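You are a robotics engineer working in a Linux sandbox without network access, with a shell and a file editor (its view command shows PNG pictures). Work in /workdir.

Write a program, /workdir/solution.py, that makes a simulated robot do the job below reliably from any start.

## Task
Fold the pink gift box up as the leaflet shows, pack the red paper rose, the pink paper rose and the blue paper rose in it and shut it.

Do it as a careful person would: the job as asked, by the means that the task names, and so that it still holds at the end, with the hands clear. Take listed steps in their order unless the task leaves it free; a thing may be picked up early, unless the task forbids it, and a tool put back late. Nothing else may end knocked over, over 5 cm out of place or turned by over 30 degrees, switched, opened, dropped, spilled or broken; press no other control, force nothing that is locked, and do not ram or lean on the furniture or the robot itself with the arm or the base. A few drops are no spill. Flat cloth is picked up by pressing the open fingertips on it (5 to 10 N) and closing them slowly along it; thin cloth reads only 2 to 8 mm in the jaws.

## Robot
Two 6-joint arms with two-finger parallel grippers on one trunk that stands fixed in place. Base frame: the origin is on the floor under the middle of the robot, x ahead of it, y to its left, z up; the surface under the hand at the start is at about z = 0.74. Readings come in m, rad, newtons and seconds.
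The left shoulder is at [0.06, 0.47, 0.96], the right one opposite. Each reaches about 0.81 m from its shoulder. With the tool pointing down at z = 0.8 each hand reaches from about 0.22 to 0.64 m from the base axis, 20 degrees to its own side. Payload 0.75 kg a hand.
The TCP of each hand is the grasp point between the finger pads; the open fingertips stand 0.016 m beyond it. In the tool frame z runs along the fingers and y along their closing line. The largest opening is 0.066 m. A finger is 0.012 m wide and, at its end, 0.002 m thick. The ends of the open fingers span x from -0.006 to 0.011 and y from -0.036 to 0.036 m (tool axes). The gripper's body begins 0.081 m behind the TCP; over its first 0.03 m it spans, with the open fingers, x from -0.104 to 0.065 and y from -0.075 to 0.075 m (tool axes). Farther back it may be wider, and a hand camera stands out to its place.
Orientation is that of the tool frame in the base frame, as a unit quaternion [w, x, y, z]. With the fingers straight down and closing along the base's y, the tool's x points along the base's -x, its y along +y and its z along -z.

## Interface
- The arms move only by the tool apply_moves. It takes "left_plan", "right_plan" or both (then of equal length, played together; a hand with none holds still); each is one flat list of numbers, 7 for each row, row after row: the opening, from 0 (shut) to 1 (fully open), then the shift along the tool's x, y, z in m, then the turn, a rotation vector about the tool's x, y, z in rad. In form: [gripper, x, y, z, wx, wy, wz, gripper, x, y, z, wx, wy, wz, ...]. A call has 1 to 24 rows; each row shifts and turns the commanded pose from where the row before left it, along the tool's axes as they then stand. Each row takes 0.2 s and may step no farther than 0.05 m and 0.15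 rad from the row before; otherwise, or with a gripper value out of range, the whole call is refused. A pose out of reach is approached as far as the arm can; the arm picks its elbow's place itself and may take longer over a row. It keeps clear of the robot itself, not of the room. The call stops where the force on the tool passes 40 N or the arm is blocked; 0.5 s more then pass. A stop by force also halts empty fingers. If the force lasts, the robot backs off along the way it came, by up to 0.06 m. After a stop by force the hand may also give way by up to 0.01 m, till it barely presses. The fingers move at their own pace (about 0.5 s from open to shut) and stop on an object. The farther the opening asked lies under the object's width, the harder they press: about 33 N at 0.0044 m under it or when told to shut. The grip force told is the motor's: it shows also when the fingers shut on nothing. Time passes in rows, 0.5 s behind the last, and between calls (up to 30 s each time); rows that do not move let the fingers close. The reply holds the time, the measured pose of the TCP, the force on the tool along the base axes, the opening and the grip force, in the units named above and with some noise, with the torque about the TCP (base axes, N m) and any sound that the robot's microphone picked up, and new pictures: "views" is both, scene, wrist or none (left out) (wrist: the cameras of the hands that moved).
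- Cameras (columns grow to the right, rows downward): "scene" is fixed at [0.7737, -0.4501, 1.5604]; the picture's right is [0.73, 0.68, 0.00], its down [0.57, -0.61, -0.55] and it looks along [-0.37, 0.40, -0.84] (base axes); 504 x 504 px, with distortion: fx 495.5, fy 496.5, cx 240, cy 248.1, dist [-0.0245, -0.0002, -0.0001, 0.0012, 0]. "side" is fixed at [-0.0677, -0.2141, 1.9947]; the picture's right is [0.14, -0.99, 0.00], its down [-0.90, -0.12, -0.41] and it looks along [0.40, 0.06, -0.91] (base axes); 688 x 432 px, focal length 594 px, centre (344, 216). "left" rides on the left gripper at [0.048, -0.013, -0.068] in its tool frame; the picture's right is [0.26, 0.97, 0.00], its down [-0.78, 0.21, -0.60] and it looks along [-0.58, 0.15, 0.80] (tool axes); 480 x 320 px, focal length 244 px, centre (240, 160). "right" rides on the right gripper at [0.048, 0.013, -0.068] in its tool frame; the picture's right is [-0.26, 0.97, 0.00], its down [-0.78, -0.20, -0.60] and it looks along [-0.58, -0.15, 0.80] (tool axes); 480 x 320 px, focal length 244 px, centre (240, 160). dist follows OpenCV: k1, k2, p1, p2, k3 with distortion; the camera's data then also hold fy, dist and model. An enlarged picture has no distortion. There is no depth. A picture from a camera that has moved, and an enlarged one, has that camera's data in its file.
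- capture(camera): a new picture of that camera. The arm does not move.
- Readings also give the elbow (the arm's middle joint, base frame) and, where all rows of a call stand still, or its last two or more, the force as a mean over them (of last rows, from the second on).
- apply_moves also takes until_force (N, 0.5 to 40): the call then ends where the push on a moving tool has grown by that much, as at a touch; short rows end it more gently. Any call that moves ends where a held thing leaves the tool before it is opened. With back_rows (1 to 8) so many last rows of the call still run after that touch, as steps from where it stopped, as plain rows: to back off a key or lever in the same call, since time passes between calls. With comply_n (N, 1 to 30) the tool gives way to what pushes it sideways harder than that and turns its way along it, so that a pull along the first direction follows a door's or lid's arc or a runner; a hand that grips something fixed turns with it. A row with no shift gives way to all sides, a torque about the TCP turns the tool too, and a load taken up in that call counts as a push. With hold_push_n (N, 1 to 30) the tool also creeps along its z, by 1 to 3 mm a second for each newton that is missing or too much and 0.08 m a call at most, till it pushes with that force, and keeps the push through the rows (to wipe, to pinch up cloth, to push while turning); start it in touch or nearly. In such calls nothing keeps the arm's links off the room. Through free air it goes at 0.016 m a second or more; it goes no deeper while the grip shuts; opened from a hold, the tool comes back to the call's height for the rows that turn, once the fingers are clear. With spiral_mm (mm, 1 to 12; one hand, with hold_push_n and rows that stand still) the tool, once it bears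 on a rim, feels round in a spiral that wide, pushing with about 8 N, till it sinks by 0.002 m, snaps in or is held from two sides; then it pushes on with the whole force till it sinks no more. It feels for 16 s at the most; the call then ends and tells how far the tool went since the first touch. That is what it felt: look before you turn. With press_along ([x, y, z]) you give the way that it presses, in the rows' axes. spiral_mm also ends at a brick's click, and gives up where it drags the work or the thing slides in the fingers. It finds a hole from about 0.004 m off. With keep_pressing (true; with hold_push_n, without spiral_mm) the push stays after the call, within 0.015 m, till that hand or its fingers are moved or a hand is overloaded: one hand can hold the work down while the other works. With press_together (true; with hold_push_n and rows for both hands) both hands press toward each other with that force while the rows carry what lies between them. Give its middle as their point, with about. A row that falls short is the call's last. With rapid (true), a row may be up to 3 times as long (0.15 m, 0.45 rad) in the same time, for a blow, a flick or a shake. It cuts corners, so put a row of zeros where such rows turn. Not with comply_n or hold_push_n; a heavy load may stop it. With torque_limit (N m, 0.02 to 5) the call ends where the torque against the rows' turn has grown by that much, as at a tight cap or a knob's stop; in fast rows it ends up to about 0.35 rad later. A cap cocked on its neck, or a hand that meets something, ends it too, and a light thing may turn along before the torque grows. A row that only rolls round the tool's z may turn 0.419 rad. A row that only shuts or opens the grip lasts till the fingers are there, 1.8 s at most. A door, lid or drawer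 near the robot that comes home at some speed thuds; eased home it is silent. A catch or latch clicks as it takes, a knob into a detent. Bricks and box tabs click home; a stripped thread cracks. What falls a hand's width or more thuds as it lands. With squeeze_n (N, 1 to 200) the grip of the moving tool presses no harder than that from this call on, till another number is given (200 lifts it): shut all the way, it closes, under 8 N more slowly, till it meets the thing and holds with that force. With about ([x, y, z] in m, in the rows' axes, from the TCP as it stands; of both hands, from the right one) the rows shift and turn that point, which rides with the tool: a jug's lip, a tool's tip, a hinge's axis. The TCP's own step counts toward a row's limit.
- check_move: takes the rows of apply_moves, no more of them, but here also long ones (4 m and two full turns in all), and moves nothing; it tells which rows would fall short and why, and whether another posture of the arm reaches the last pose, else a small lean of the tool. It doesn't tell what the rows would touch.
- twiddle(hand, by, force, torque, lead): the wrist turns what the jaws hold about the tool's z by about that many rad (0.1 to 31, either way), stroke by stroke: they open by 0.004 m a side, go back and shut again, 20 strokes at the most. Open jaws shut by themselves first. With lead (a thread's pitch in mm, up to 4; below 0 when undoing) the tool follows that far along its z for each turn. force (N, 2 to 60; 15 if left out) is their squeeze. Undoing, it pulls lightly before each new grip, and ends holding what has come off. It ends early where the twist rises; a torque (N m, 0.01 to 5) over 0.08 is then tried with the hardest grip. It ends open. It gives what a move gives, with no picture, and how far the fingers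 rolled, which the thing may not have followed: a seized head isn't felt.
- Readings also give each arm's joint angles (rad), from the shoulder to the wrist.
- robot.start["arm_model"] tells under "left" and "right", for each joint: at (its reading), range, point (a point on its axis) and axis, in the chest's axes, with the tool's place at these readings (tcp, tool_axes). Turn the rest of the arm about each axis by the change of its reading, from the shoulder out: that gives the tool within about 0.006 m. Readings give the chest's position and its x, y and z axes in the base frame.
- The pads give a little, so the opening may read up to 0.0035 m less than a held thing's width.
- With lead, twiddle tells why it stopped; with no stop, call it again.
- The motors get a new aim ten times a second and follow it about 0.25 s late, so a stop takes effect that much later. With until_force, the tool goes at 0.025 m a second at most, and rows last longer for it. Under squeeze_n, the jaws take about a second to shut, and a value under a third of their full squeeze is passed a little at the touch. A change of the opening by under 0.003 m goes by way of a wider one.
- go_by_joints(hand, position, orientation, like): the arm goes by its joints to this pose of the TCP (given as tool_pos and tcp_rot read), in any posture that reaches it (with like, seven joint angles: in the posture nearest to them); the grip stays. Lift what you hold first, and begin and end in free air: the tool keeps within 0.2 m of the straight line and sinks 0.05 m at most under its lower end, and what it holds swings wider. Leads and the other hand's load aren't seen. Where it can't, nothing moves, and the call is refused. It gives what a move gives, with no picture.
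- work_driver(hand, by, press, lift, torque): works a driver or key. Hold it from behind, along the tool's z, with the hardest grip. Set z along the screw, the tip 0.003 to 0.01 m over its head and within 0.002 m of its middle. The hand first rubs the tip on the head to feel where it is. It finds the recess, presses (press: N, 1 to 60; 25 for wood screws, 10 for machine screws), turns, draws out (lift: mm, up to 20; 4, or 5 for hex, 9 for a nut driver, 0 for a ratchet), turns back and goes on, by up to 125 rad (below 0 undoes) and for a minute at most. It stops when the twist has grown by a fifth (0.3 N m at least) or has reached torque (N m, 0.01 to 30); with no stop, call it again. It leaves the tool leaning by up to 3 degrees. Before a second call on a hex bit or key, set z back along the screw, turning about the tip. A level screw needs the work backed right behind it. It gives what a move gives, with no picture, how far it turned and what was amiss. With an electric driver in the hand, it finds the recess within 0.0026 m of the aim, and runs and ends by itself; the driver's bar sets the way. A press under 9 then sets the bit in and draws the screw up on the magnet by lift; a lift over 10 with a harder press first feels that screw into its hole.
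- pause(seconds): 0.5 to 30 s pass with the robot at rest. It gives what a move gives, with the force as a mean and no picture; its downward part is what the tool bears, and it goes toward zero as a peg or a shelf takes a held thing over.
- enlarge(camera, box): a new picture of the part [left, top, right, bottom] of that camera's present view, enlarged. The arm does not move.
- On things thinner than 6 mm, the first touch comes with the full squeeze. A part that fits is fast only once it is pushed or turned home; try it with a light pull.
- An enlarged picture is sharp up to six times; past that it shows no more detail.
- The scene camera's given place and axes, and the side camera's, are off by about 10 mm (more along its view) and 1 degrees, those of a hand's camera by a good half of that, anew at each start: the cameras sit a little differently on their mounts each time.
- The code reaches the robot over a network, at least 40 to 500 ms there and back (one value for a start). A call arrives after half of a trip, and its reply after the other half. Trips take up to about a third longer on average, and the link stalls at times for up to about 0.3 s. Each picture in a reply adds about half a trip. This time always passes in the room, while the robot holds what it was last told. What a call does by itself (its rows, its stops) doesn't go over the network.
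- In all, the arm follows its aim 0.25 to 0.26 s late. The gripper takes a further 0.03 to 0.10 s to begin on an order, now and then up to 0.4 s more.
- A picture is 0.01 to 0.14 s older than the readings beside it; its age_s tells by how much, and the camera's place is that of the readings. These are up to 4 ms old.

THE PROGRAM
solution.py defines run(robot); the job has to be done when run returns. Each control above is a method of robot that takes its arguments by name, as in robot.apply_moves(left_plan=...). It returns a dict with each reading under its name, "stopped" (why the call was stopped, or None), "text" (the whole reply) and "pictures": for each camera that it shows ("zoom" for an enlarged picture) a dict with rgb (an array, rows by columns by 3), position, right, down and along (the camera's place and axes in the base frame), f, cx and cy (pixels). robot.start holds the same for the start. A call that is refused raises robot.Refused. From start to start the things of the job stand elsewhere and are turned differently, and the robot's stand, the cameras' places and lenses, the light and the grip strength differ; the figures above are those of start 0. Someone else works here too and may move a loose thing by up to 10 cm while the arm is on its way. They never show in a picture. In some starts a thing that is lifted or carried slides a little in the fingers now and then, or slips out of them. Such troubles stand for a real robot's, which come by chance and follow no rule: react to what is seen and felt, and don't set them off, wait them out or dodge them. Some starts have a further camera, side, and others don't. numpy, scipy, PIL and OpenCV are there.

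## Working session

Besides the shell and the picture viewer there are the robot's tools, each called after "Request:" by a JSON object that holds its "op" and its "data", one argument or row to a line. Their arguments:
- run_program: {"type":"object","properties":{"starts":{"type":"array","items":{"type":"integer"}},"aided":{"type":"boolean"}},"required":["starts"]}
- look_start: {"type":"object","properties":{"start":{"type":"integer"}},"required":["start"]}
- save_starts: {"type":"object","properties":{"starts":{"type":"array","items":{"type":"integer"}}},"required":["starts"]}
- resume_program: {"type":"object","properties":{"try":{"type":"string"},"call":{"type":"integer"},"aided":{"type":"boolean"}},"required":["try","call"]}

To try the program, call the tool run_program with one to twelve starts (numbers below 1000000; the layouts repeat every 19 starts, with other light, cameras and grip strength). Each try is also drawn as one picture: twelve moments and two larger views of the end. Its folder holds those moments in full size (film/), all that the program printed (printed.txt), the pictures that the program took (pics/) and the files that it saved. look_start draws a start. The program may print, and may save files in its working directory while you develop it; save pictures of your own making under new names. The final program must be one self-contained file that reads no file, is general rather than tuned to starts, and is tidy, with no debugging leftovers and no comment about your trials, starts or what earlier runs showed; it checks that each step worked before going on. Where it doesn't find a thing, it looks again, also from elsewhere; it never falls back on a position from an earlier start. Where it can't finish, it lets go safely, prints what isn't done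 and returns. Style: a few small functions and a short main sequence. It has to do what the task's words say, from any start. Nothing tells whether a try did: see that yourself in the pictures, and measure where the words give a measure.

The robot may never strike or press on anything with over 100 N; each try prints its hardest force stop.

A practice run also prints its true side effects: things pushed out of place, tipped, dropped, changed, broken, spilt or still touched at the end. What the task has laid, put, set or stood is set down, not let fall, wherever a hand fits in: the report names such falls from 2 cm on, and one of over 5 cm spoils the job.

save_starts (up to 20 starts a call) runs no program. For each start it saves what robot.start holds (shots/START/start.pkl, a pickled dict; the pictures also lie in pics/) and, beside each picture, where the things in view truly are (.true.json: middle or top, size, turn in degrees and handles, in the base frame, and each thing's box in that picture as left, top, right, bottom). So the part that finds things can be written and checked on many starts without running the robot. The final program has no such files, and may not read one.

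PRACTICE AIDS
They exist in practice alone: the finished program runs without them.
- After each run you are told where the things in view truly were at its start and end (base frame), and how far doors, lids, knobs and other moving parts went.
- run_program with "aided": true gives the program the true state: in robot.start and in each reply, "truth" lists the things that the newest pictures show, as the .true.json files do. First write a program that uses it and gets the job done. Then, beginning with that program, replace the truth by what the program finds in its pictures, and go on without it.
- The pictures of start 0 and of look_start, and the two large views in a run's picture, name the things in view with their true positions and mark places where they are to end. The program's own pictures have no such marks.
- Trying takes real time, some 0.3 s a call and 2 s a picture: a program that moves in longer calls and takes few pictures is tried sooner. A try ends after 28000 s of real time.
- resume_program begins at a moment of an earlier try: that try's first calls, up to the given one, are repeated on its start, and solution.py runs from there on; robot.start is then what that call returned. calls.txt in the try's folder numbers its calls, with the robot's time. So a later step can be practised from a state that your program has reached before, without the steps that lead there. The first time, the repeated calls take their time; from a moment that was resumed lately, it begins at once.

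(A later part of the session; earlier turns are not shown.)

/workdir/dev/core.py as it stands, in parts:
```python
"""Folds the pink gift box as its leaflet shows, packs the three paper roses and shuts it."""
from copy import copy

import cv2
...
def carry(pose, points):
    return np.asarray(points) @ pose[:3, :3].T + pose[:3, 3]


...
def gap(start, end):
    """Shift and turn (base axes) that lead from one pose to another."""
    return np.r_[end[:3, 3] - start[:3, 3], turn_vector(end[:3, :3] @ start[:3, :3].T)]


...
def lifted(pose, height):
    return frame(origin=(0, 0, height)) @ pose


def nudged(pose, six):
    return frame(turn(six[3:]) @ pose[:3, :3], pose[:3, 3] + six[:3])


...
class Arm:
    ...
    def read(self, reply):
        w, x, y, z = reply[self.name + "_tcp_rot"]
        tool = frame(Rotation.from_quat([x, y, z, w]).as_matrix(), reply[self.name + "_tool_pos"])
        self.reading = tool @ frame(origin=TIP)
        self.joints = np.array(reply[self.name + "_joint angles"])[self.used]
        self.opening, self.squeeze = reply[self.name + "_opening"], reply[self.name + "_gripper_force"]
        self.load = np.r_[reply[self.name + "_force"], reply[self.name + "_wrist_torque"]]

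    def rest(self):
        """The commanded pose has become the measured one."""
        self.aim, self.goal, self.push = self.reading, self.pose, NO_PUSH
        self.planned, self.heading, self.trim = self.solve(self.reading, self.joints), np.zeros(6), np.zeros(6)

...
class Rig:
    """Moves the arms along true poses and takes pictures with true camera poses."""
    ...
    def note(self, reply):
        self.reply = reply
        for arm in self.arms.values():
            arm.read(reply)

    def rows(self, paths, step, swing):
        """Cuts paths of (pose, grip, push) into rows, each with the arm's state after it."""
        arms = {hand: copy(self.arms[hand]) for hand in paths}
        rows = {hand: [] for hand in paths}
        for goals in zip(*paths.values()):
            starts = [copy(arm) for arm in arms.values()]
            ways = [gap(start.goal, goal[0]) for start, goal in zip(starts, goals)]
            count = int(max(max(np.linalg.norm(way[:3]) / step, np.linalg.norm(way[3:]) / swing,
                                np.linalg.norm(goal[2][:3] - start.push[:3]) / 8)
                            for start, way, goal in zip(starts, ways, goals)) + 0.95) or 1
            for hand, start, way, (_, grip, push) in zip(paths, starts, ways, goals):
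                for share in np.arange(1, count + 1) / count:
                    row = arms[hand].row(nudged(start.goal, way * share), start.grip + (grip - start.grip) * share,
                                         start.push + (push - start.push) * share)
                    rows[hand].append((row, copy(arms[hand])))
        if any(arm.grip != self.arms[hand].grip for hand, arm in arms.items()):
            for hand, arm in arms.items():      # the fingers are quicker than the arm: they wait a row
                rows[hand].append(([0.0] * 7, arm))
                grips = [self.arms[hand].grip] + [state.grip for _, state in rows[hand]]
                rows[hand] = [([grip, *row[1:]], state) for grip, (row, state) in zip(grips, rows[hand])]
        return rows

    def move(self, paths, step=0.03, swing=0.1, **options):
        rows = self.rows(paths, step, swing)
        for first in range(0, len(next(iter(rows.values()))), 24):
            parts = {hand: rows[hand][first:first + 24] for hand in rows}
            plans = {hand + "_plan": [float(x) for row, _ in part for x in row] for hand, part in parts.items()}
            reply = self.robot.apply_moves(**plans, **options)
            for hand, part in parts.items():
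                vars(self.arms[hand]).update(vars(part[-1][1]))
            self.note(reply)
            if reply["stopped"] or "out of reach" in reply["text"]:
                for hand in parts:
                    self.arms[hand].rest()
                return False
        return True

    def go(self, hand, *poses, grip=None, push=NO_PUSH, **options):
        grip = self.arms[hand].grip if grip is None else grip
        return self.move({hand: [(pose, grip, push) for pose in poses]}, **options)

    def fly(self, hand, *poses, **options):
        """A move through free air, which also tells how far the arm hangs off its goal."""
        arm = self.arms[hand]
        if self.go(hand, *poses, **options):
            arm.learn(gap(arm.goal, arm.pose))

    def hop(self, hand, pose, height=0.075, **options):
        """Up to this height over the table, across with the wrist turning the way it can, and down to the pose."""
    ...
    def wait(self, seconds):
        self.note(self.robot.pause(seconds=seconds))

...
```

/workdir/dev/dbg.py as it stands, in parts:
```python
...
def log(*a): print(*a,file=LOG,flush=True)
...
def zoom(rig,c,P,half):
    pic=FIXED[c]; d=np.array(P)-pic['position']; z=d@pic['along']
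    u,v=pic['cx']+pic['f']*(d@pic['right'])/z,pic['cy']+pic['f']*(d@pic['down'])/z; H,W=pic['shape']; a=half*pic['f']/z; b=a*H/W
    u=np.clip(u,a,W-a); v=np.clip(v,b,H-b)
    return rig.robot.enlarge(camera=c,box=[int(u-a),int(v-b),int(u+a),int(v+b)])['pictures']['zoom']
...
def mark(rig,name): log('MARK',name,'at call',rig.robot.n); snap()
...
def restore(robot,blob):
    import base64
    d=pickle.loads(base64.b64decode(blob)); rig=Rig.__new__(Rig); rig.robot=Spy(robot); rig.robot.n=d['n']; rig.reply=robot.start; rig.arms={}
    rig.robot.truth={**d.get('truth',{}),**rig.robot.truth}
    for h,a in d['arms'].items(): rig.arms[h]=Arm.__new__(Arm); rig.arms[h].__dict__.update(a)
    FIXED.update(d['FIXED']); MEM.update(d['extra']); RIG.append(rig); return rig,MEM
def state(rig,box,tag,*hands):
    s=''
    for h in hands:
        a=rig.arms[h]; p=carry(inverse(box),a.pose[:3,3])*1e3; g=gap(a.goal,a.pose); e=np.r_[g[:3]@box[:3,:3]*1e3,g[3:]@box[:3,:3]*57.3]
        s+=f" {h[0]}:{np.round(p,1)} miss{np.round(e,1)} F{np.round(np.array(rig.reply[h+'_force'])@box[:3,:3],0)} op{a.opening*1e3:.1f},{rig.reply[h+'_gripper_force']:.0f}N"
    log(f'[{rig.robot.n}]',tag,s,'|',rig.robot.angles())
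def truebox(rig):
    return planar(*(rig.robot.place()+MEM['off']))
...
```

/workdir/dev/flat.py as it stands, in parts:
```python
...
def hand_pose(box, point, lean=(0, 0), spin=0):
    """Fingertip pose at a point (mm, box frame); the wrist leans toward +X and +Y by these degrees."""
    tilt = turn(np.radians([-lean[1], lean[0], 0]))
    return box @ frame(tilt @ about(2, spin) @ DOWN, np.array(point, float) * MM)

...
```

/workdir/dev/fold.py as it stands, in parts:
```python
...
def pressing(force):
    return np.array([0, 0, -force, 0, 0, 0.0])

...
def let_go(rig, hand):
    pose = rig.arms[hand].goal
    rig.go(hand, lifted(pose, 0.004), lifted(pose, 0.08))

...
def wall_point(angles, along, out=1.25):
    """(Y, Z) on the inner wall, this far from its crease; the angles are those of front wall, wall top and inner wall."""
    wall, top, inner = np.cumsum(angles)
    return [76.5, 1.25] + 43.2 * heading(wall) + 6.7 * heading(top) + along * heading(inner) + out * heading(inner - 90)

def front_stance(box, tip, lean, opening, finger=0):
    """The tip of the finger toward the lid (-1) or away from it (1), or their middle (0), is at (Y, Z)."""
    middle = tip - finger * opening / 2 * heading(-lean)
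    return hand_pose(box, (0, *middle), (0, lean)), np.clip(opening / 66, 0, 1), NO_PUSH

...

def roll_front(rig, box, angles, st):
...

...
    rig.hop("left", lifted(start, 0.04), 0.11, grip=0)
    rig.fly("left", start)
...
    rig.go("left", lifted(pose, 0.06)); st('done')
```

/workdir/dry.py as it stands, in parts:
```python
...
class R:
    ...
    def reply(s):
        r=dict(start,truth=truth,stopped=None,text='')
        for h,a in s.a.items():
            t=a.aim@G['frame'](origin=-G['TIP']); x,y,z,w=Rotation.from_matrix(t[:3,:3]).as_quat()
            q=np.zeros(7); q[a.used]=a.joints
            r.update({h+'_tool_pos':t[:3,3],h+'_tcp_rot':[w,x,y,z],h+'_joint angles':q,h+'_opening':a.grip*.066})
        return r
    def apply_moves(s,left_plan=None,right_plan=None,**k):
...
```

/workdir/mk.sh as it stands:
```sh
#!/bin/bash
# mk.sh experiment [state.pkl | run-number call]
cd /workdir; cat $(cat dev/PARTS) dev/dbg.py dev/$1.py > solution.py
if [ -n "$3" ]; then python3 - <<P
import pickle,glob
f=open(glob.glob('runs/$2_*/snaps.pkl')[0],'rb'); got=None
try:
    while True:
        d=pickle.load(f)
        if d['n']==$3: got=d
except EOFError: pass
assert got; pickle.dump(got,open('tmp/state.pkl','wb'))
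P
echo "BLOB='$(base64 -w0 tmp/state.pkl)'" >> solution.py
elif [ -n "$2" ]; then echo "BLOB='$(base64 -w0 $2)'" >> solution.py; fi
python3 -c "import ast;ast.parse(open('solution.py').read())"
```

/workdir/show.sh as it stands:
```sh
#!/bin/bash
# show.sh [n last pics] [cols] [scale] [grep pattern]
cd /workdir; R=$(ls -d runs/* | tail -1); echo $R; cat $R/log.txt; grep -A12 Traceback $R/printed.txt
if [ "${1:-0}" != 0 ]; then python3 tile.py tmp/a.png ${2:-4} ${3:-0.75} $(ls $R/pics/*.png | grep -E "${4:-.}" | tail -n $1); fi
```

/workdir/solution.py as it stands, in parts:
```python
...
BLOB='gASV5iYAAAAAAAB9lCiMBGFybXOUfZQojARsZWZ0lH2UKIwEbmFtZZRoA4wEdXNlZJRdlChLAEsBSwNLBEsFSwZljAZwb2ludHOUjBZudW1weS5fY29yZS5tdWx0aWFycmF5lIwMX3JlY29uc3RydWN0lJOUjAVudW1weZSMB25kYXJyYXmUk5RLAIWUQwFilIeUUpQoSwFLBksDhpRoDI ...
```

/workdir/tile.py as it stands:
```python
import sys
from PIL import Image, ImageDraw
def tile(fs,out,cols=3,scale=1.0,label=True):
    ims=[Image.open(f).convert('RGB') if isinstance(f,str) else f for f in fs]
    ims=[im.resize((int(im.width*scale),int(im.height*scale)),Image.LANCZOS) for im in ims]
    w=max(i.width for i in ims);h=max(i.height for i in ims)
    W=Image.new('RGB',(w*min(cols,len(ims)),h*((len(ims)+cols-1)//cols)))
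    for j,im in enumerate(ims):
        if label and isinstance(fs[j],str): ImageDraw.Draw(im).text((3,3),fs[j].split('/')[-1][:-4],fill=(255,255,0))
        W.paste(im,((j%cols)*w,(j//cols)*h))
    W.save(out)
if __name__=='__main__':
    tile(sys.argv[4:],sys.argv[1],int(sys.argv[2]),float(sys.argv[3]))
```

View /workdir/tmp/a.png

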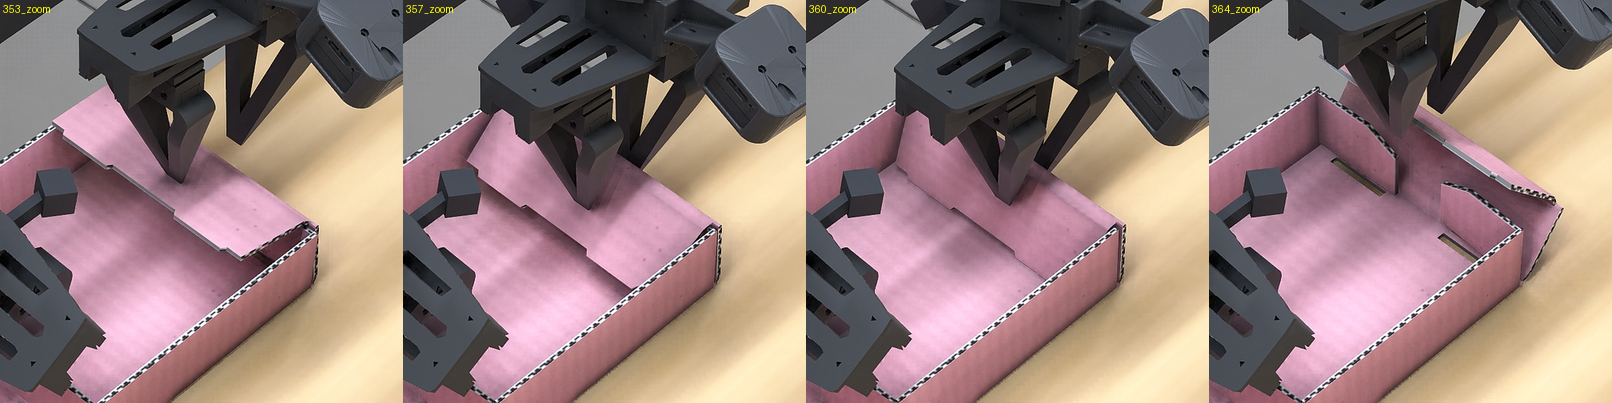

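```bash
cd /workdir
python3 - <<'P'
s=open('dev/fold.py').read()
s=s[:s.index("def roll_front")]+'''def roll_front(rig, box, angles, st):
    def pushing(angles, lean):
        return front_stance(box, wall_point(angles, 29, 2.5), lean, 0, -1)

    def rolling(bend):
        top = min(0.6 * bend, np.interp(bend, [140, 160, 180], [88, 65, 50]))
        tip = wall_point((91, top, bend - top), 29, 2)
        wall = np.interp(bend, [90, 115], [86, 78])
        return front_stance(box, tip, 5, np.interp(bend, [45, 75], [0, 1]) * max(0, wall - tip[0]), -1)
    start = front_stance(box, wall_point(angles, 29) + [14, -3], 20, 0)[0]
    rig.hop("left", lifted(start, 0.04), 0.11, grip=0)
    rig.fly("left", start)
    rig.move({"left": [pushing((60, 12, 14), 20), pushing((75, 12, 14), 20), pushing((90, 15, 15), 10)]}, step=0.012); st('wall 90')
    for bends in ((40, 50, 60, 70, 80, 90), (100, 115, 125, 135), (145, 155), (165, 175)):
        rig.move({"left": [rolling(bend) for bend in bends]}, step=0.012); st(f'bend {bends[-1]}')
    pose = rolling(180)[0]
    rig.go("left", pose, grip=0); st('squeeze'); log(rig.reply['text'])
    rig.wait(1); st('wait')
    rig.go("left", lifted(pose, -0.006), push=pressing(15)); st('press')
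    rig.go("left", lifted(pose, -0.006), push=pressing(25)); st('press')
    rig.go("left", lifted(pose, -0.004), grip=0.4); st('open')
    rig.go("left", lifted(pose, 0.06)); st('done')
'''
open('dev/fold.py','w').write(s)
P
cat > dev/e16.py <<'P'
def run(robot):
    rig,ex=restore(robot,BLOB)
    box=truebox(rig)
    def st(t):
        state(rig,box,t,'left')
        if t in ('bend 135','bend 175','done'): zoom(rig,'scene',carry(box,[0,.07,.03]),0.1)
    T=rig.robot.truth
    roll_front(rig,truebox(rig),[T[k]['now'] for k in ('front wall','wall top','inner wall')],st)
    let_go(rig,'right'); mark(rig,'front')
P
./mk.sh e16 040 294;  python3 dry.py 1 2>&1 | tail -2
```

```text
dry ok
```

Request:
{"op": "resume_program", "data": {
  "try": "040_start1",
  "call": 294,
  "aided": true
}}

```text
start 1: the program ran to its end; ended at 577 s after 18 calls; force stops 0; side effects: none; picture: runs/041_start1/film.png
truly, at the start (base frame, m): pink gift box middle [0.354, -0.061, 0.741], turned 171.0 degrees; paper rose middle [0.533, 0.154, 0.753], turned -14.0 degrees; pink gift box inside top [0.354, -0.063, 0.743], turned 171.0 degrees; paper rose middle [0.345, 0.172, 0.754], turned 61.0 degrees; paper rose middle [0.631, 0.075, 0.754], turned 99.0 degrees; glue applicator middle [0.52, 0.275, 0.804], turned -90.0 degrees; fringed pompom middle [0.39, 0.3, 0.751], turned 90.0 degrees; pink gift box inner wall middle [0.378, 0.084, 0.741], turned to 0.0 degrees (shut 90.0, open 0.0); pink gift box wall top middle [0.374, 0.06, 0.741], turned to 0.0 degrees (shut 90.0, open 0.0); pink gift box back wall middle [0.338, -0.158, 0.741], turned to -0.0 degrees (shut 90.0, open 0.0); pink gift box right back ear middle [0.247, -0.143, 0.741], turned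 to 0.0 degrees (shut 90.0, open 0.0); pink gift box front wall middle [0.37, 0.036, 0.741], turned to -0.0 degrees (shut 90.0, open 0.0); pink gift box right front ear middle [0.278, 0.052, 0.741], turned to -0.0 degrees (shut 90.0, open 0.0); pink gift box right side middle [0.262, -0.047, 0.741], turned to -0.0 degrees (shut 90.0, open 0.0); pink gift box left back ear middle [0.43, -0.173, 0.741], turned to 0.0 degrees (shut 90.0, open 0.0); pink gift box lid middle [0.324, -0.25, 0.741], turned to 0.0 degrees (shut 90.0, open 0.0)
truly, at the end (base frame, m): pink gift box middle [0.32, -0.059, 0.741], turned 179.0 degrees; paper rose middle [0.533, 0.154, 0.753], turned -14.0 degrees; pink gift box inside top [0.32, -0.061, 0.743], turned 179.0 degrees; paper rose middle [0.441, 0.219, 0.754], turned 61.0 degrees; paper rose middle [0.631, 0.075, 0.754], turned 99.0 degrees; pink gift box inner wall middle [0.321, 0.027, 0.795], turned to 35.6 degrees (shut 90.0, open 0.0); pink gift box wall top middle [0.321, 0.044, 0.778], turned to 54.6 degrees (shut 90.0, open 0.0); pink gift box front wall middle [0.321, 0.031, 0.758], turned to 50.7 degrees (shut 90.0, open 0.0); pink gift box left front ear middle [0.366, 0.015, 0.764], turned to 86.2 degrees (shut 90.0, open 0.0); pink gift box right front ear middle [0.277, 0.016, 0.762], turned to 88.3 degrees (shut 90.0, open 0.0); pink gift box left back ear middle [0.366, -0.134, 0.763], turned to 86.6 degrees (shut 90.0, open 0.0); pink gift box right back ear middle [0.272, -0.133, 0.762], turned to 86.7 degrees (shut 90.0, open 0.0); pink gift box left side middle [0.392, -0.06, 0.763], turned to 88.8 degrees (shut 90.0, open 0.0); pink gift box back wall middle [0.318, -0.157, 0.742], turned to 0.0 degrees (shut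 90.0, open 0.0); pink gift box right side middle [0.249, -0.058, 0.763], turned to 91.5 degrees (shut 90.0, open 0.0); pink gift box lid middle [0.317, -0.25, 0.741], turned to -0.0 degrees (shut 90.0, open 0.0)
truly, parts that move: pink gift box inner wall turns from 90 (shut) to 0 (open) degrees: 0 at the start, -0.3 to 64.8 on the way, 35.6 at the end; pink gift box wall top turns from 90 (shut) to 0 (open) degrees: 0 at the start, -0.1 to 96.3 on the way, 54.6 at the end; pink gift box back wall turns from 90 (shut) to 0 (open) degrees: -0 at the start, -0.9 to 0.8 on the way, 0 at the end; pink gift box right back ear turns from 90 (shut) to 0 (open) degrees: 0 at the start, -31.8 to 149.4 on the way, 86.7 at the end; pink gift box front wall turns from 90 (shut) to 0 (open) degrees: -0 at the start, -0.1 to 90.7 on the way, 50.7 at the end; pink gift box right front ear turns from 90 (shut) to 0 (open) degrees: -0 at the start, -31.5 to 150 on the way, 88.3 at the end; pink gift box right side turns from 90 (shut) to 0 (open) degrees: -0 at the start, -0 to 92.6 on the way, 91.5 at the end; pink gift box left back ear turns from 90 (shut) to 0 (open) degrees: 0 at the start, -12.9 to 149.6 on the way, 86.6 at the end
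```

```bash
cd /workdir; ./show.sh 3 3 0.8 | sed 's/ LB=[0-9.]*//; s/ RB=[0-9.]*//; s/box=.*//' | grep -v "^right_\|^chest\|elbow\|joint"
```

```text
runs/041_start1
[298] wall 90  l:[ 1.4 65.1 75.4] miss[ 1.4  2.7 -1.9  0.1  0.1 -0.1] F[-4.  7.  1.] op0.1,26N | Ls=85.5 Rs=91.9 LF=89.3 RF=89.5 fw=88.0 wt=15.5 iw=17.2 
[299] bend 90  l:[ 4.6 63.4 49. ] miss[ 4.6 -0.1  1.2 -0.2 -0.1  0.1] F[ 1. -2.  4.] op44.1,0N | Ls=85.5 Rs=91.8 LF=88.7 RF=89.4 fw=83.8 wt=57.3 iw=36.3 
[300] bend 135  l:[ 5.1 63.3 29.9] miss[ 5.1  0.6  5.3 -0.3 -0.3  0.2] F[-0.  1.  8.] op30.5,6N | Ls=86.9 Rs=91.6 LF=94.2 RF=93.0 fw=90.7 wt=71.6 iw=54.0 
[302] bend 155  l:[ 5.4 69.1 21.1] miss[ 5.4  2.2  1.2 -0.3 -0.2  0.2] F[ 4. -3.  2.] op20.3,4N | Ls=89.9 Rs=91.5 LF=89.9 RF=89.5 fw=88.4 wt=96.0 iw=57.6 
[303] bend 175  l:[ 4.4 70.6 20.9] miss[ 4.4 -1.5  1.9 -0.7 -0.4  0.3] F[ 2. -3.  1.] op17.1,26N | Ls=90.0 Rs=91.5 LF=89.5 RF=89.5 fw=88.5 wt=96.3 iw=61.8 
[305] squeeze  l:[ 4.2 70.7 21.1] miss[ 4.2 -2.8  1.8 -0.7 -0.2  0.4] F[ 2. -6. -0.] op17.2,26N | Ls=90.0 Rs=91.5 LF=89.5 RF=89.5 fw=88.5 wt=95.9 iw=62.3 
clock: 568.0
left_tool_pos: [0.3329, 0.0118, 0.7752]
left_tcp_rot: [0.015, 0.049, 0.998, -0.034]
left_force: [2.2, -5.6, -0.1]
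left_wrist_torque: [-0.3, -0.03, 0.1]
left_opening: 0.0172
left_gripper_force: 26.2
[306] wait  l:[ 4.1 70.9 21. ] miss[ 4.1 -2.6  1.8 -0.7 -0.2  0.4] F[ 5. -6.  0.] op17.1,26N | Ls=90.0 Rs=91.5 LF=89.5 RF=89.5 fw=88.5 wt=95.5 iw=63.0 
[307] press  l:[ 4.2 70.9 21.1] miss[ 4.2 -2.6  7.8 -1.1 -0.4  0.4] F[-1.  1. 19.] op17.1,26N | Ls=90.0 Rs=91.5 LF=89.5 RF=89.5 fw=88.5 wt=94.4 iw=64.5 
[308] press  l:[ 4.3 71.  21.1] miss[ 4.3 -2.5  7.8 -1.1 -0.4  0.4] F[ 0.  1. 30.] op16.7,25N | Ls=90.0 Rs=91.5 LF=89.5 RF=89.5 fw=88.5 wt=94.2 iw=64.8 
[309] open  l:[-0.1 72.2 16.1] miss[-0.1 -1.3  0.9 -0.4  0.1 -0.1] F[ 2. -4. -2.] op26.4,1N | Ls=90.0 Rs=91.5 LF=89.5 RF=89.5 fw=88.3 wt=95.2 iw=58.6 
[310] done  l:[ 1.2 75.4 72.2] miss[ 1.2  1.9 -7.1  0.5  0.6 -0.3] F[-0. -1. -2.] op26.4,0N | Ls=88.8 Rs=91.5 LF=86.3 RF=88.3 fw=51.1 wt=54.7 iw=35.7 
MARK front at call 312
```

```bash
cd /workdir; python3 - <<'P'
s=open('dev/fold.py').read()
s=s[:s.index("def roll_front")]+'''def roll_front(rig, box, angles, st):
    def pushing(angles, lean):
        return front_stance(box, wall_point(angles, 29, 2.5), lean, 0, -1)

    def rolling(bend, along=33):
        top = min(0.6 * bend, 88)
        tip = wall_point((91, top, bend - top), along, 2)
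        wall = np.interp(bend, [90, 115], [85, 78])
        return front_stance(box, tip, 5, np.interp(bend, [45, 75], [0, 1]) * max(0, wall - tip[0]), -1)

    def closing(opening, height):
        return front_stance(box, np.array([78, height]), 3, opening, 1)
    start = front_stance(box, wall_point(angles, 29) + [14, -3], 20, 0)[0]
    rig.hop("left", lifted(start, 0.04), 0.11, grip=0)
    rig.fly("left", start)
    rig.move({"left": [pushing((60, 12, 14), 20), pushing((75, 12, 14), 20), pushing((90, 15, 15), 10)]}, step=0.012); st('wall 90')
    for bends in ((40, 50, 60, 70, 80, 90), (100, 115, 125, 135, 142)):
        rig.move({"left": [rolling(bend) for bend in bends]}, step=0.012); st(f'bend {bends[-1]}')
    for part in (((27, 21), (23, 23)), ((19, 25), (15, 27)), ((11, 29), (7, 30))):
        rig.move({"left": [closing(*p) for p in part]}); st(f'close {part[-1]}')
    rig.move({"left": [closing(7, 24), closing(7, 18)]}); st('down')
    pose = rig.arms["left"].goal
    rig.go("left", pose, grip=0); st('squeeze')
    rig.go("left", lifted(pose, -0.004), push=pressing(20)); st('press')
    rig.go("left", pose, grip=0.35); st('open')
    rig.go("left", lifted(pose, 0.06)); st('done')
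'''
open('dev/fold.py','w').write(s)
P
sed -i "s/('bend 135','bend 175','done')/('bend 142','down','done')/" dev/e16.py
./mk.sh e16 040 294;  python3 dry.py 1 2>&1 | tail -2
```

```text
dry ok
```

Request:
{"op": "resume_program", "data": {
  "try": "040_start1",
  "call": 294,
  "aided": true
}}

```text
start 1: the program ran to its end; ended at 583 s after 18 calls; force stops 0; side effects: none; picture: runs/042_start1/film.png
truly, at the start (base frame, m): pink gift box middle [0.354, -0.061, 0.741], turned 171.0 degrees; paper rose middle [0.533, 0.154, 0.753], turned -14.0 degrees; pink gift box inside top [0.354, -0.063, 0.743], turned 171.0 degrees; paper rose middle [0.345, 0.172, 0.754], turned 61.0 degrees; paper rose middle [0.631, 0.075, 0.754], turned 99.0 degrees; glue applicator middle [0.52, 0.275, 0.804], turned -90.0 degrees; fringed pompom middle [0.39, 0.3, 0.751], turned 90.0 degrees; pink gift box inner wall middle [0.378, 0.084, 0.741], turned to 0.0 degrees (shut 90.0, open 0.0); pink gift box wall top middle [0.374, 0.06, 0.741], turned to 0.0 degrees (shut 90.0, open 0.0); pink gift box back wall middle [0.338, -0.158, 0.741], turned to -0.0 degrees (shut 90.0, open 0.0); pink gift box right back ear middle [0.247, -0.143, 0.741], turned to 0.0 degrees (shut 90.0, open 0.0); pink gift box front wall middle [0.37, 0.036, 0.741], turned to -0.0 degrees (shut 90.0, open 0.0); pink gift box right front ear middle [0.278, 0.052, 0.741], turned to -0.0 degrees (shut 90.0, open 0.0); pink gift box right side middle [0.262, -0.047, 0.741], turned to -0.0 degrees (shut 90.0, open 0.0); pink gift box left back ear middle [0.43, -0.173, 0.741], turned to 0.0 degrees (shut 90.0, open 0.0); pink gift box lid middle [0.324, -0.25, 0.741], turned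 to 0.0 degrees (shut 90.0, open 0.0)
truly, at the end (base frame, m): pink gift box middle [0.321, -0.047, 0.742], turned 178.0 degrees; paper rose middle [0.533, 0.154, 0.753], turned -14.0 degrees; pink gift box inside top [0.321, -0.048, 0.743], turned 178.0 degrees; paper rose middle [0.441, 0.219, 0.754], turned 61.0 degrees; paper rose middle [0.631, 0.075, 0.754], turned 99.0 degrees; pink gift box inner wall middle [0.324, 0.037, 0.791], turned to 64.7 degrees (shut 90.0, open 0.0); pink gift box wall top middle [0.324, 0.056, 0.779], turned to 40.0 degrees (shut 90.0, open 0.0); pink gift box front wall middle [0.324, 0.043, 0.759], turned to 51.6 degrees (shut 90.0, open 0.0); pink gift box left front ear middle [0.368, 0.027, 0.764], turned to 86.3 degrees (shut 90.0, open 0.0); pink gift box right front ear middle [0.28, 0.028, 0.762], turned to 88.3 degrees (shut 90.0, open 0.0); pink gift box left back ear middle [0.367, -0.123, 0.764], turned to 86.0 degrees (shut 90.0, open 0.0); pink gift box right back ear middle [0.273, -0.12, 0.762], turned to 86.6 degrees (shut 90.0, open 0.0); pink gift box back wall middle [0.319, -0.145, 0.742], turned to -0.0 degrees (shut 90.0, open 0.0); pink gift box left side middle [0.394, -0.049, 0.763], turned to 88.4 degrees (shut 90.0, open 0.0); pink gift box right side middle [0.251, -0.045, 0.763], turned to 91.4 degrees (shut 90.0, open 0.0); pink gift box lid middle [0.316, -0.238, 0.741], turned to 0.0 degrees (shut 90.0, open 0.0)
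truly, parts that move: pink gift box inner wall turns from 90 (shut) to 0 (open) degrees: 0 at the start, 0 to 110.4 on the way, 64.7 at the end; pink gift box wall top turns from 90 (shut) to 0 (open) degrees: 0 at the start, 0 to 73.9 on the way, 40 at the end; pink gift box back wall turns from 90 (shut) to 0 (open) degrees: -0 at the start, -0.4 to 0.7 on the way, -0 at the end; pink gift box right back ear turns from 90 (shut) to 0 (open) degrees: 0 at the start, 0 to 86.8 on the way, 86.6 at the end; pink gift box front wall turns from 90 (shut) to 0 (open) degrees: -0 at the start, -0 to 90 on the way, 51.6 at the end; pink gift box right front ear turns from 90 (shut) to 0 (open) degrees: -0 at the start, -0 to 89.6 on the way, 88.3 at the end; pink gift box right side turns from 90 (shut) to 0 (open) degrees: -0 at the start, -0 to 91.9 on the way, 91.4 at the end; pink gift box left back ear turns from 90 (shut) to 0 (open) degrees: 0 at the start, 0 to 86.8 on the way, 86 at the end
```

```bash
cd /workdir; ./show.sh 3 3 0.8 | sed 's/ LB=[0-9.]*//; s/ RB=[0-9.]*//; s/box=.*,//'
```

```text
runs/042_start1
[298] wall 90  l:[ 1.6 65.3 74.7] miss[ 1.6  2.9 -2.6  0.5 -0.1  0.3] F[-4.  7.  1.] op0.1,26N | Ls=85.5 Rs=91.9 LF=89.3 RF=89.5 fw=88.2 wt=15.5 iw=17.1 0
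[299] bend 90  l:[ 4.5 60.6 48.2] miss[ 4.5 -0.4  0.6 -0.2 -0.4  0.3] F[-1.  1.  4.] op48.2,0N | Ls=85.6 Rs=91.7 LF=90.5 RF=89.5 fw=88.4 wt=55.9 iw=34.2 0
[300] bend 142  l:[ 5.3 64.  20.5] miss[ 5.3  1.3  2.1 -0.3 -0.4  0.4] F[-0. -1.  4.] op34.0,3N | Ls=86.9 Rs=91.5 LF=91.3 RF=89.6 fw=88.7 wt=69.7 iw=68.7 0
   call 302 STOPPED stopped in row 3 (left hand): the held thing left the tool; the commanded pose is now the measured one
[302] close (23, 23)  l:[ 1.8 67.7 20.3] miss[0. 0. 0. 0. 0. 0.] F[ 1. -1.  1.] op26.6,0N | Ls=87.4 Rs=91.5 LF=89.3 RF=89.5 fw=87.3 wt=71.2 iw=77.9 0
   call 303 STOPPED stopped in row 3 (left hand): the held thing left the tool; the commanded pose is now the measured one
[303] close (15, 27)  l:[-0.6 72.4 20.3] miss[0. 0. 0. 0. 0. 0.] F[ 0. -1.  3.] op18.0,1N | Ls=87.9 Rs=91.5 LF=89.4 RF=89.5 fw=88.2 wt=73.9 iw=89.7 0
[304] close (7, 30)  l:[-2.4 75.6 22.5] miss[-2.4  1.1 -7.7  0.6  0.6  0.5] F[  6. -10.  -6.] op9.1,12N | Ls=88.1 Rs=91.5 LF=89.6 RF=89.6 fw=90.0 wt=69.7 iw=110.3 bw=0.7 1
[305] down  l:[ 1.1 74.6 20.7] miss[ 1.1  0.1  2.5 -0.3 -0.  -0. ] F[-3.  5. 11.] op9.0,12N | Ls=88.1 Rs=91.5 LF=89.6 RF=89.6 fw=90.0 wt=69.7 iw=110.4 0
[307] squeeze  l:[ 1.3 74.3 20.7] miss[ 1.3 -0.2  2.5 -0.3 -0.  -0. ] F[-3.  5. 11.] op9.0,12N | Ls=88.1 Rs=91.5 LF=89.6 RF=89.6 fw=90.0 wt=69.7 iw=110.3 0
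[308] press  l:[ 1.7 74.2 18.9] miss[ 1.7 -0.3  4.7 -0.4 -0.   0.1] F[-2.  4. 24.] op8.5,31N | Ls=88.2 Rs=91.5 LF=89.6 RF=89.6 fw=89.9 wt=70.5 iw=109.6 0
[309] open  l:[-1.8 78.1 15.1] miss[-1.8  3.6 -3.1  0.7  0.8 -0. ] F[ 3. -3. -3.] op22.9,1N | Ls=88.3 Rs=91.4 LF=89.4 RF=89.5 fw=87.6 wt=58.7 iw=98.0 0
[310] done  l:[ 1.2 77.4 74.4] miss[ 1.2  2.9 -3.7  0.4  0.6  0.3] F[ 0. -1. -3.] op22.5,0N | Ls=88.4 Rs=91.4 LF=86.6 RF=88.3 fw=52.1 wt=40.0 iw=64.9 0
MARK front at call 312
```

```bash
cd /workdir; grep -o "^\[[0-9]*\]\|box=.*" runs/042_start1/log.txt | paste - - | cut -c1-70; python3 tile.py tmp/a.png 2 1.5 $(ls runs/042_start1/pics/*.png | head -2)
```

```text
[298]	box=[0.322, -0.059, 0.741],178.0,0
[299]	box=[0.322, -0.059, 0.741],178.0,0
[300]	box=[0.323, -0.059, 0.741],178.0,0
[302]	box=[0.323, -0.059, 0.741],179.0,0
[303]	box=[0.321, -0.058, 0.741],179.0,0
[304]	box=[0.32, -0.057, 0.742],180.0,1
[305]	box=[0.322, -0.058, 0.742],178.0,0
[307]	box=[0.322, -0.059, 0.742],178.0,0
[308]	box=[0.322, -0.059, 0.742],178.0,0
[309]	box=[0.321, -0.049, 0.742],179.0,0
[310]	box=[0.321, -0.047, 0.742],178.0,0
```

View /workdir/tmp/a.png

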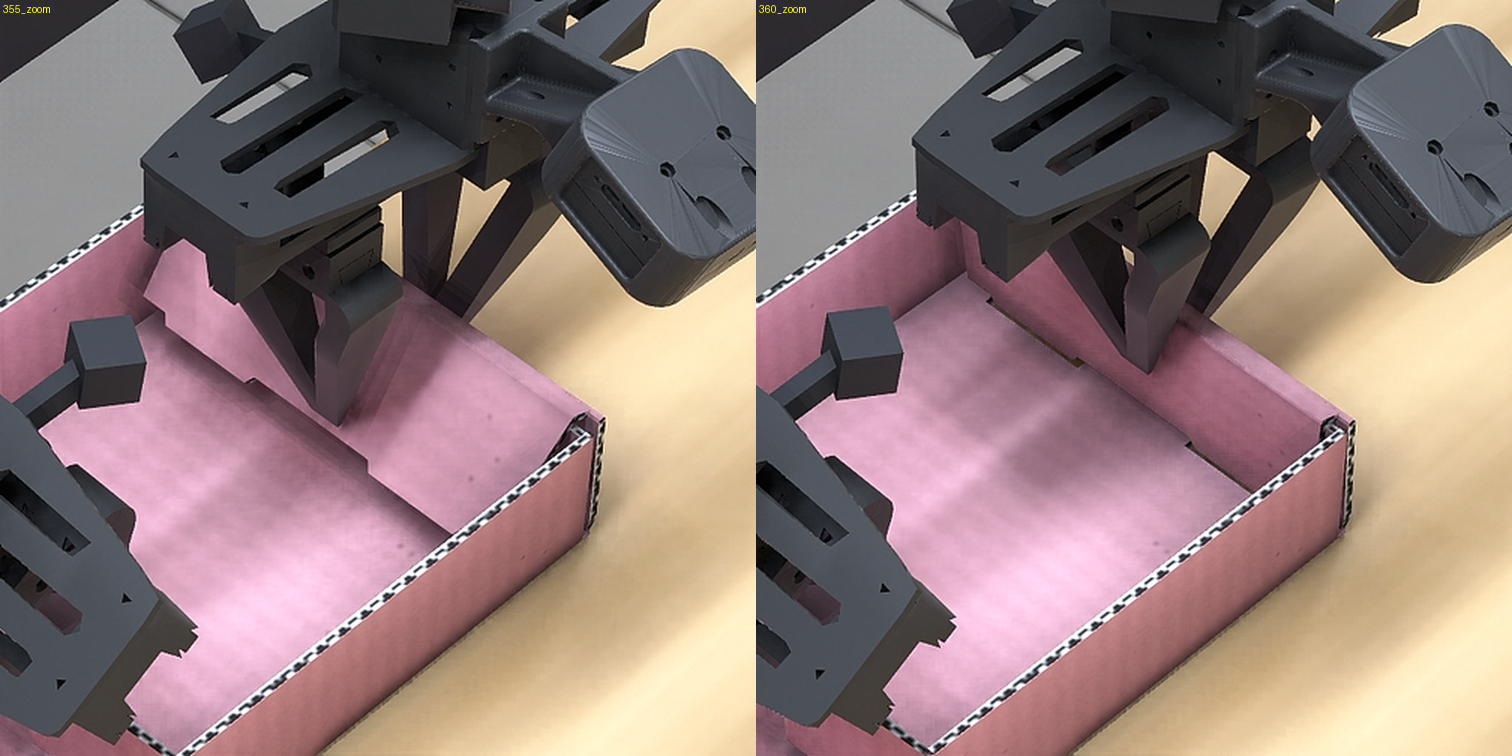

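```bash
cd /workdir
python3 - <<'P'
s=open('dev/core.py').read()
a=s.index("    def rows(self"); b=s.index("    def go(self")
s=s[:a]+'''    def rows(self, paths, step, swing):
        """Cuts paths of (pose, grip, push) into rows, each with the arm's state after it and its leg of the path."""
        arms = {hand: copy(self.arms[hand]) for hand in paths}
        rows = {hand: [] for hand in paths}
        for leg, goals in enumerate(zip(*paths.values())):
            starts = [copy(arm) for arm in arms.values()]
            ways = [gap(start.goal, goal[0]) for start, goal in zip(starts, goals)]
            count = int(max(max(np.linalg.norm(way[:3]) / step, np.linalg.norm(way[3:]) / swing,
                                np.linalg.norm(goal[2][:3] - start.push[:3]) / 8)
                            for start, way, goal in zip(starts, ways, goals)) + 0.95) or 1
            for hand, start, way, (_, grip, push) in zip(paths, starts, ways, goals):
                for share in np.arange(1, count + 1) / count:
                    row = arms[hand].row(nudged(start.goal, way * share), start.grip + (grip - start.grip) * share,
                                         start.push + (push - start.push) * share)
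                    rows[hand].append((row, copy(arms[hand]), leg))
        if any(arm.grip != self.arms[hand].grip for hand, arm in arms.items()):
            for hand, arm in arms.items():      # the fingers are quicker than the arm: they wait a row
                rows[hand].append(([0.0] * 7, arm, leg))
                grips = [self.arms[hand].grip] + [state.grip for _, state, _ in rows[hand]]
                rows[hand] = [([grip, *row[1:]], *rest) for grip, (row, *rest) in zip(grips, rows[hand])]
        return rows

    def move(self, paths, step=0.03, swing=0.1, **options):
        """Plays the paths together. Tells whether they ran to their end."""
        rows = self.rows(paths, step, swing)
        for first in range(0, len(next(iter(rows.values()))), 24):
            parts = {hand: rows[hand][first:first + 24] for hand in rows}
            plans = {hand + "_plan": [float(x) for row, *_ in part for x in row] for hand, part in parts.items()}
            reply = self.robot.apply_moves(**plans, **options)
            stop = re.search(r"in row (\\d+)", reply["stopped"] or "")
            for hand, part in parts.items():
                row, state, self.leg = part[min(int(stop[1]), len(part)) - 1 if stop else -1]
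                vars(self.arms[hand]).update(vars(state), grip=row[0])
            self.note(reply)
            if reply["stopped"] or "out of reach" in reply["text"]:
                for hand in parts:
                    self.arms[hand].rest()
                return False
        return True

    def follow(self, hand, path, **options):
        """Like move, but goes on where the call ended only because the card no longer pressed on the fingers."""
        for _ in range(5):
            if self.move({hand: path}, **options):
                return True
            if "left the tool" not in (self.reply["stopped"] or ""):
                break
            path = path[self.leg:]
        return False

'''+s[b:]
s=s.replace("from copy import copy\n","import re\nfrom copy import copy\n")
open('dev/core.py','w').write(s)
s=open('dev/fold.py').read()
s=s.replace("def front_stance(box, tip, lean, opening, finger=0):","def front_stance(box, tip, lean, opening, finger=0, aside=0):").replace("hand_pose(box, (0, *middle), (0, lean))","hand_pose(box, (38 * aside, *middle), (18 * aside, lean))")
s=s[:s.index("def roll_front")]+'''def roll_front(rig, box, angles, st):
    def pushing(angles, lean):
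        return front_stance(box, wall_point(angles, 29, 2.5), lean, 0, -1, 1)

    def rolling(bend, along=32):
        top = min(0.6 * bend, 88)
        tip = wall_point((91, top, bend - top), along, 3)
        wall = np.interp(bend, [90, 115], [85, 78])
        return front_stance(box, tip, 5, np.interp(bend, [45, 75], [0, 1]) * max(0, wall - tip[0]), -1, 1)

    def closing(opening, height):
        return front_stance(box, np.array([78, height]), 3, opening, 1, 1)
    start = front_stance(box, wall_point(angles, 29) + [14, -2], 20, 0, 0, 1)[0]
    rig.hop("left", lifted(start, 0.04), 0.11, grip=0)
    rig.fly("left", start)
    rig.move({"left": [pushing((60, 12, 14), 20), pushing((75, 12, 14), 20), pushing((90, 15, 15), 10)]}, step=0.012); st('wall 90')
    for bends in ((40, 50, 60, 70, 80, 90), (100, 115, 125, 135, 142)):
        rig.follow("left", [rolling(bend) for bend in bends], step=0.012); st(f'bend {bends[-1]}')
    rig.follow("left", [closing(*p) for p in ((27, 22), (23, 24), (19, 26), (15, 28), (11, 29), (7, 29), (7, 22))]); st('closed')

def press_top(rig, box, st):
    def at(height):
        return hand_pose(box, (-50, 71, height), (-12, -15), -90)
    rig.go("right", hand_pose(box, (-20, -40, 30), (0, -30), -90), hand_pose(box, (-50, -20, 70), (-12, -15), -90))
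    rig.fly("right", at(70))
    rig.fly("right", at(55))
    for force in (0, 10, 18, 26):
        rig.go("right", at(46), push=pressing(force)); st(f'press {force}')
    rig.go("right", at(48), at(70), hand_pose(box, (-50, -40, 80), (-12, -15), -90))
    pose = rig.arms["left"].pose
    rig.go("left", pose, grip=0.35); st('open')
    rig.go("left", lifted(pose, 0.06)); st('done')
'''
open('dev/fold.py','w').write(s)
P
cat > dev/e16.py <<'P'
def run(robot):
    rig,ex=restore(robot,BLOB)
    box=truebox(rig)
    def st(t):
        state(rig,box,t,'right' if 'press' in t else 'left')
        if t in ('closed','press 26','done'): zoom(rig,'scene',carry(box,[0,.07,.05]),0.14)
    T=rig.robot.truth
    roll_front(rig,truebox(rig),[T[k]['now'] for k in ('front wall','wall top','inner wall')],st); mark(rig,'closed')
    press_top(rig,truebox(rig),st); mark(rig,'front')
P
./mk.sh e16 040 294;  python3 dry.py 1 2>&1 | tail -2
```

```text
                                      ^^^^^^^^^^^^^
AssertionError: reach
```

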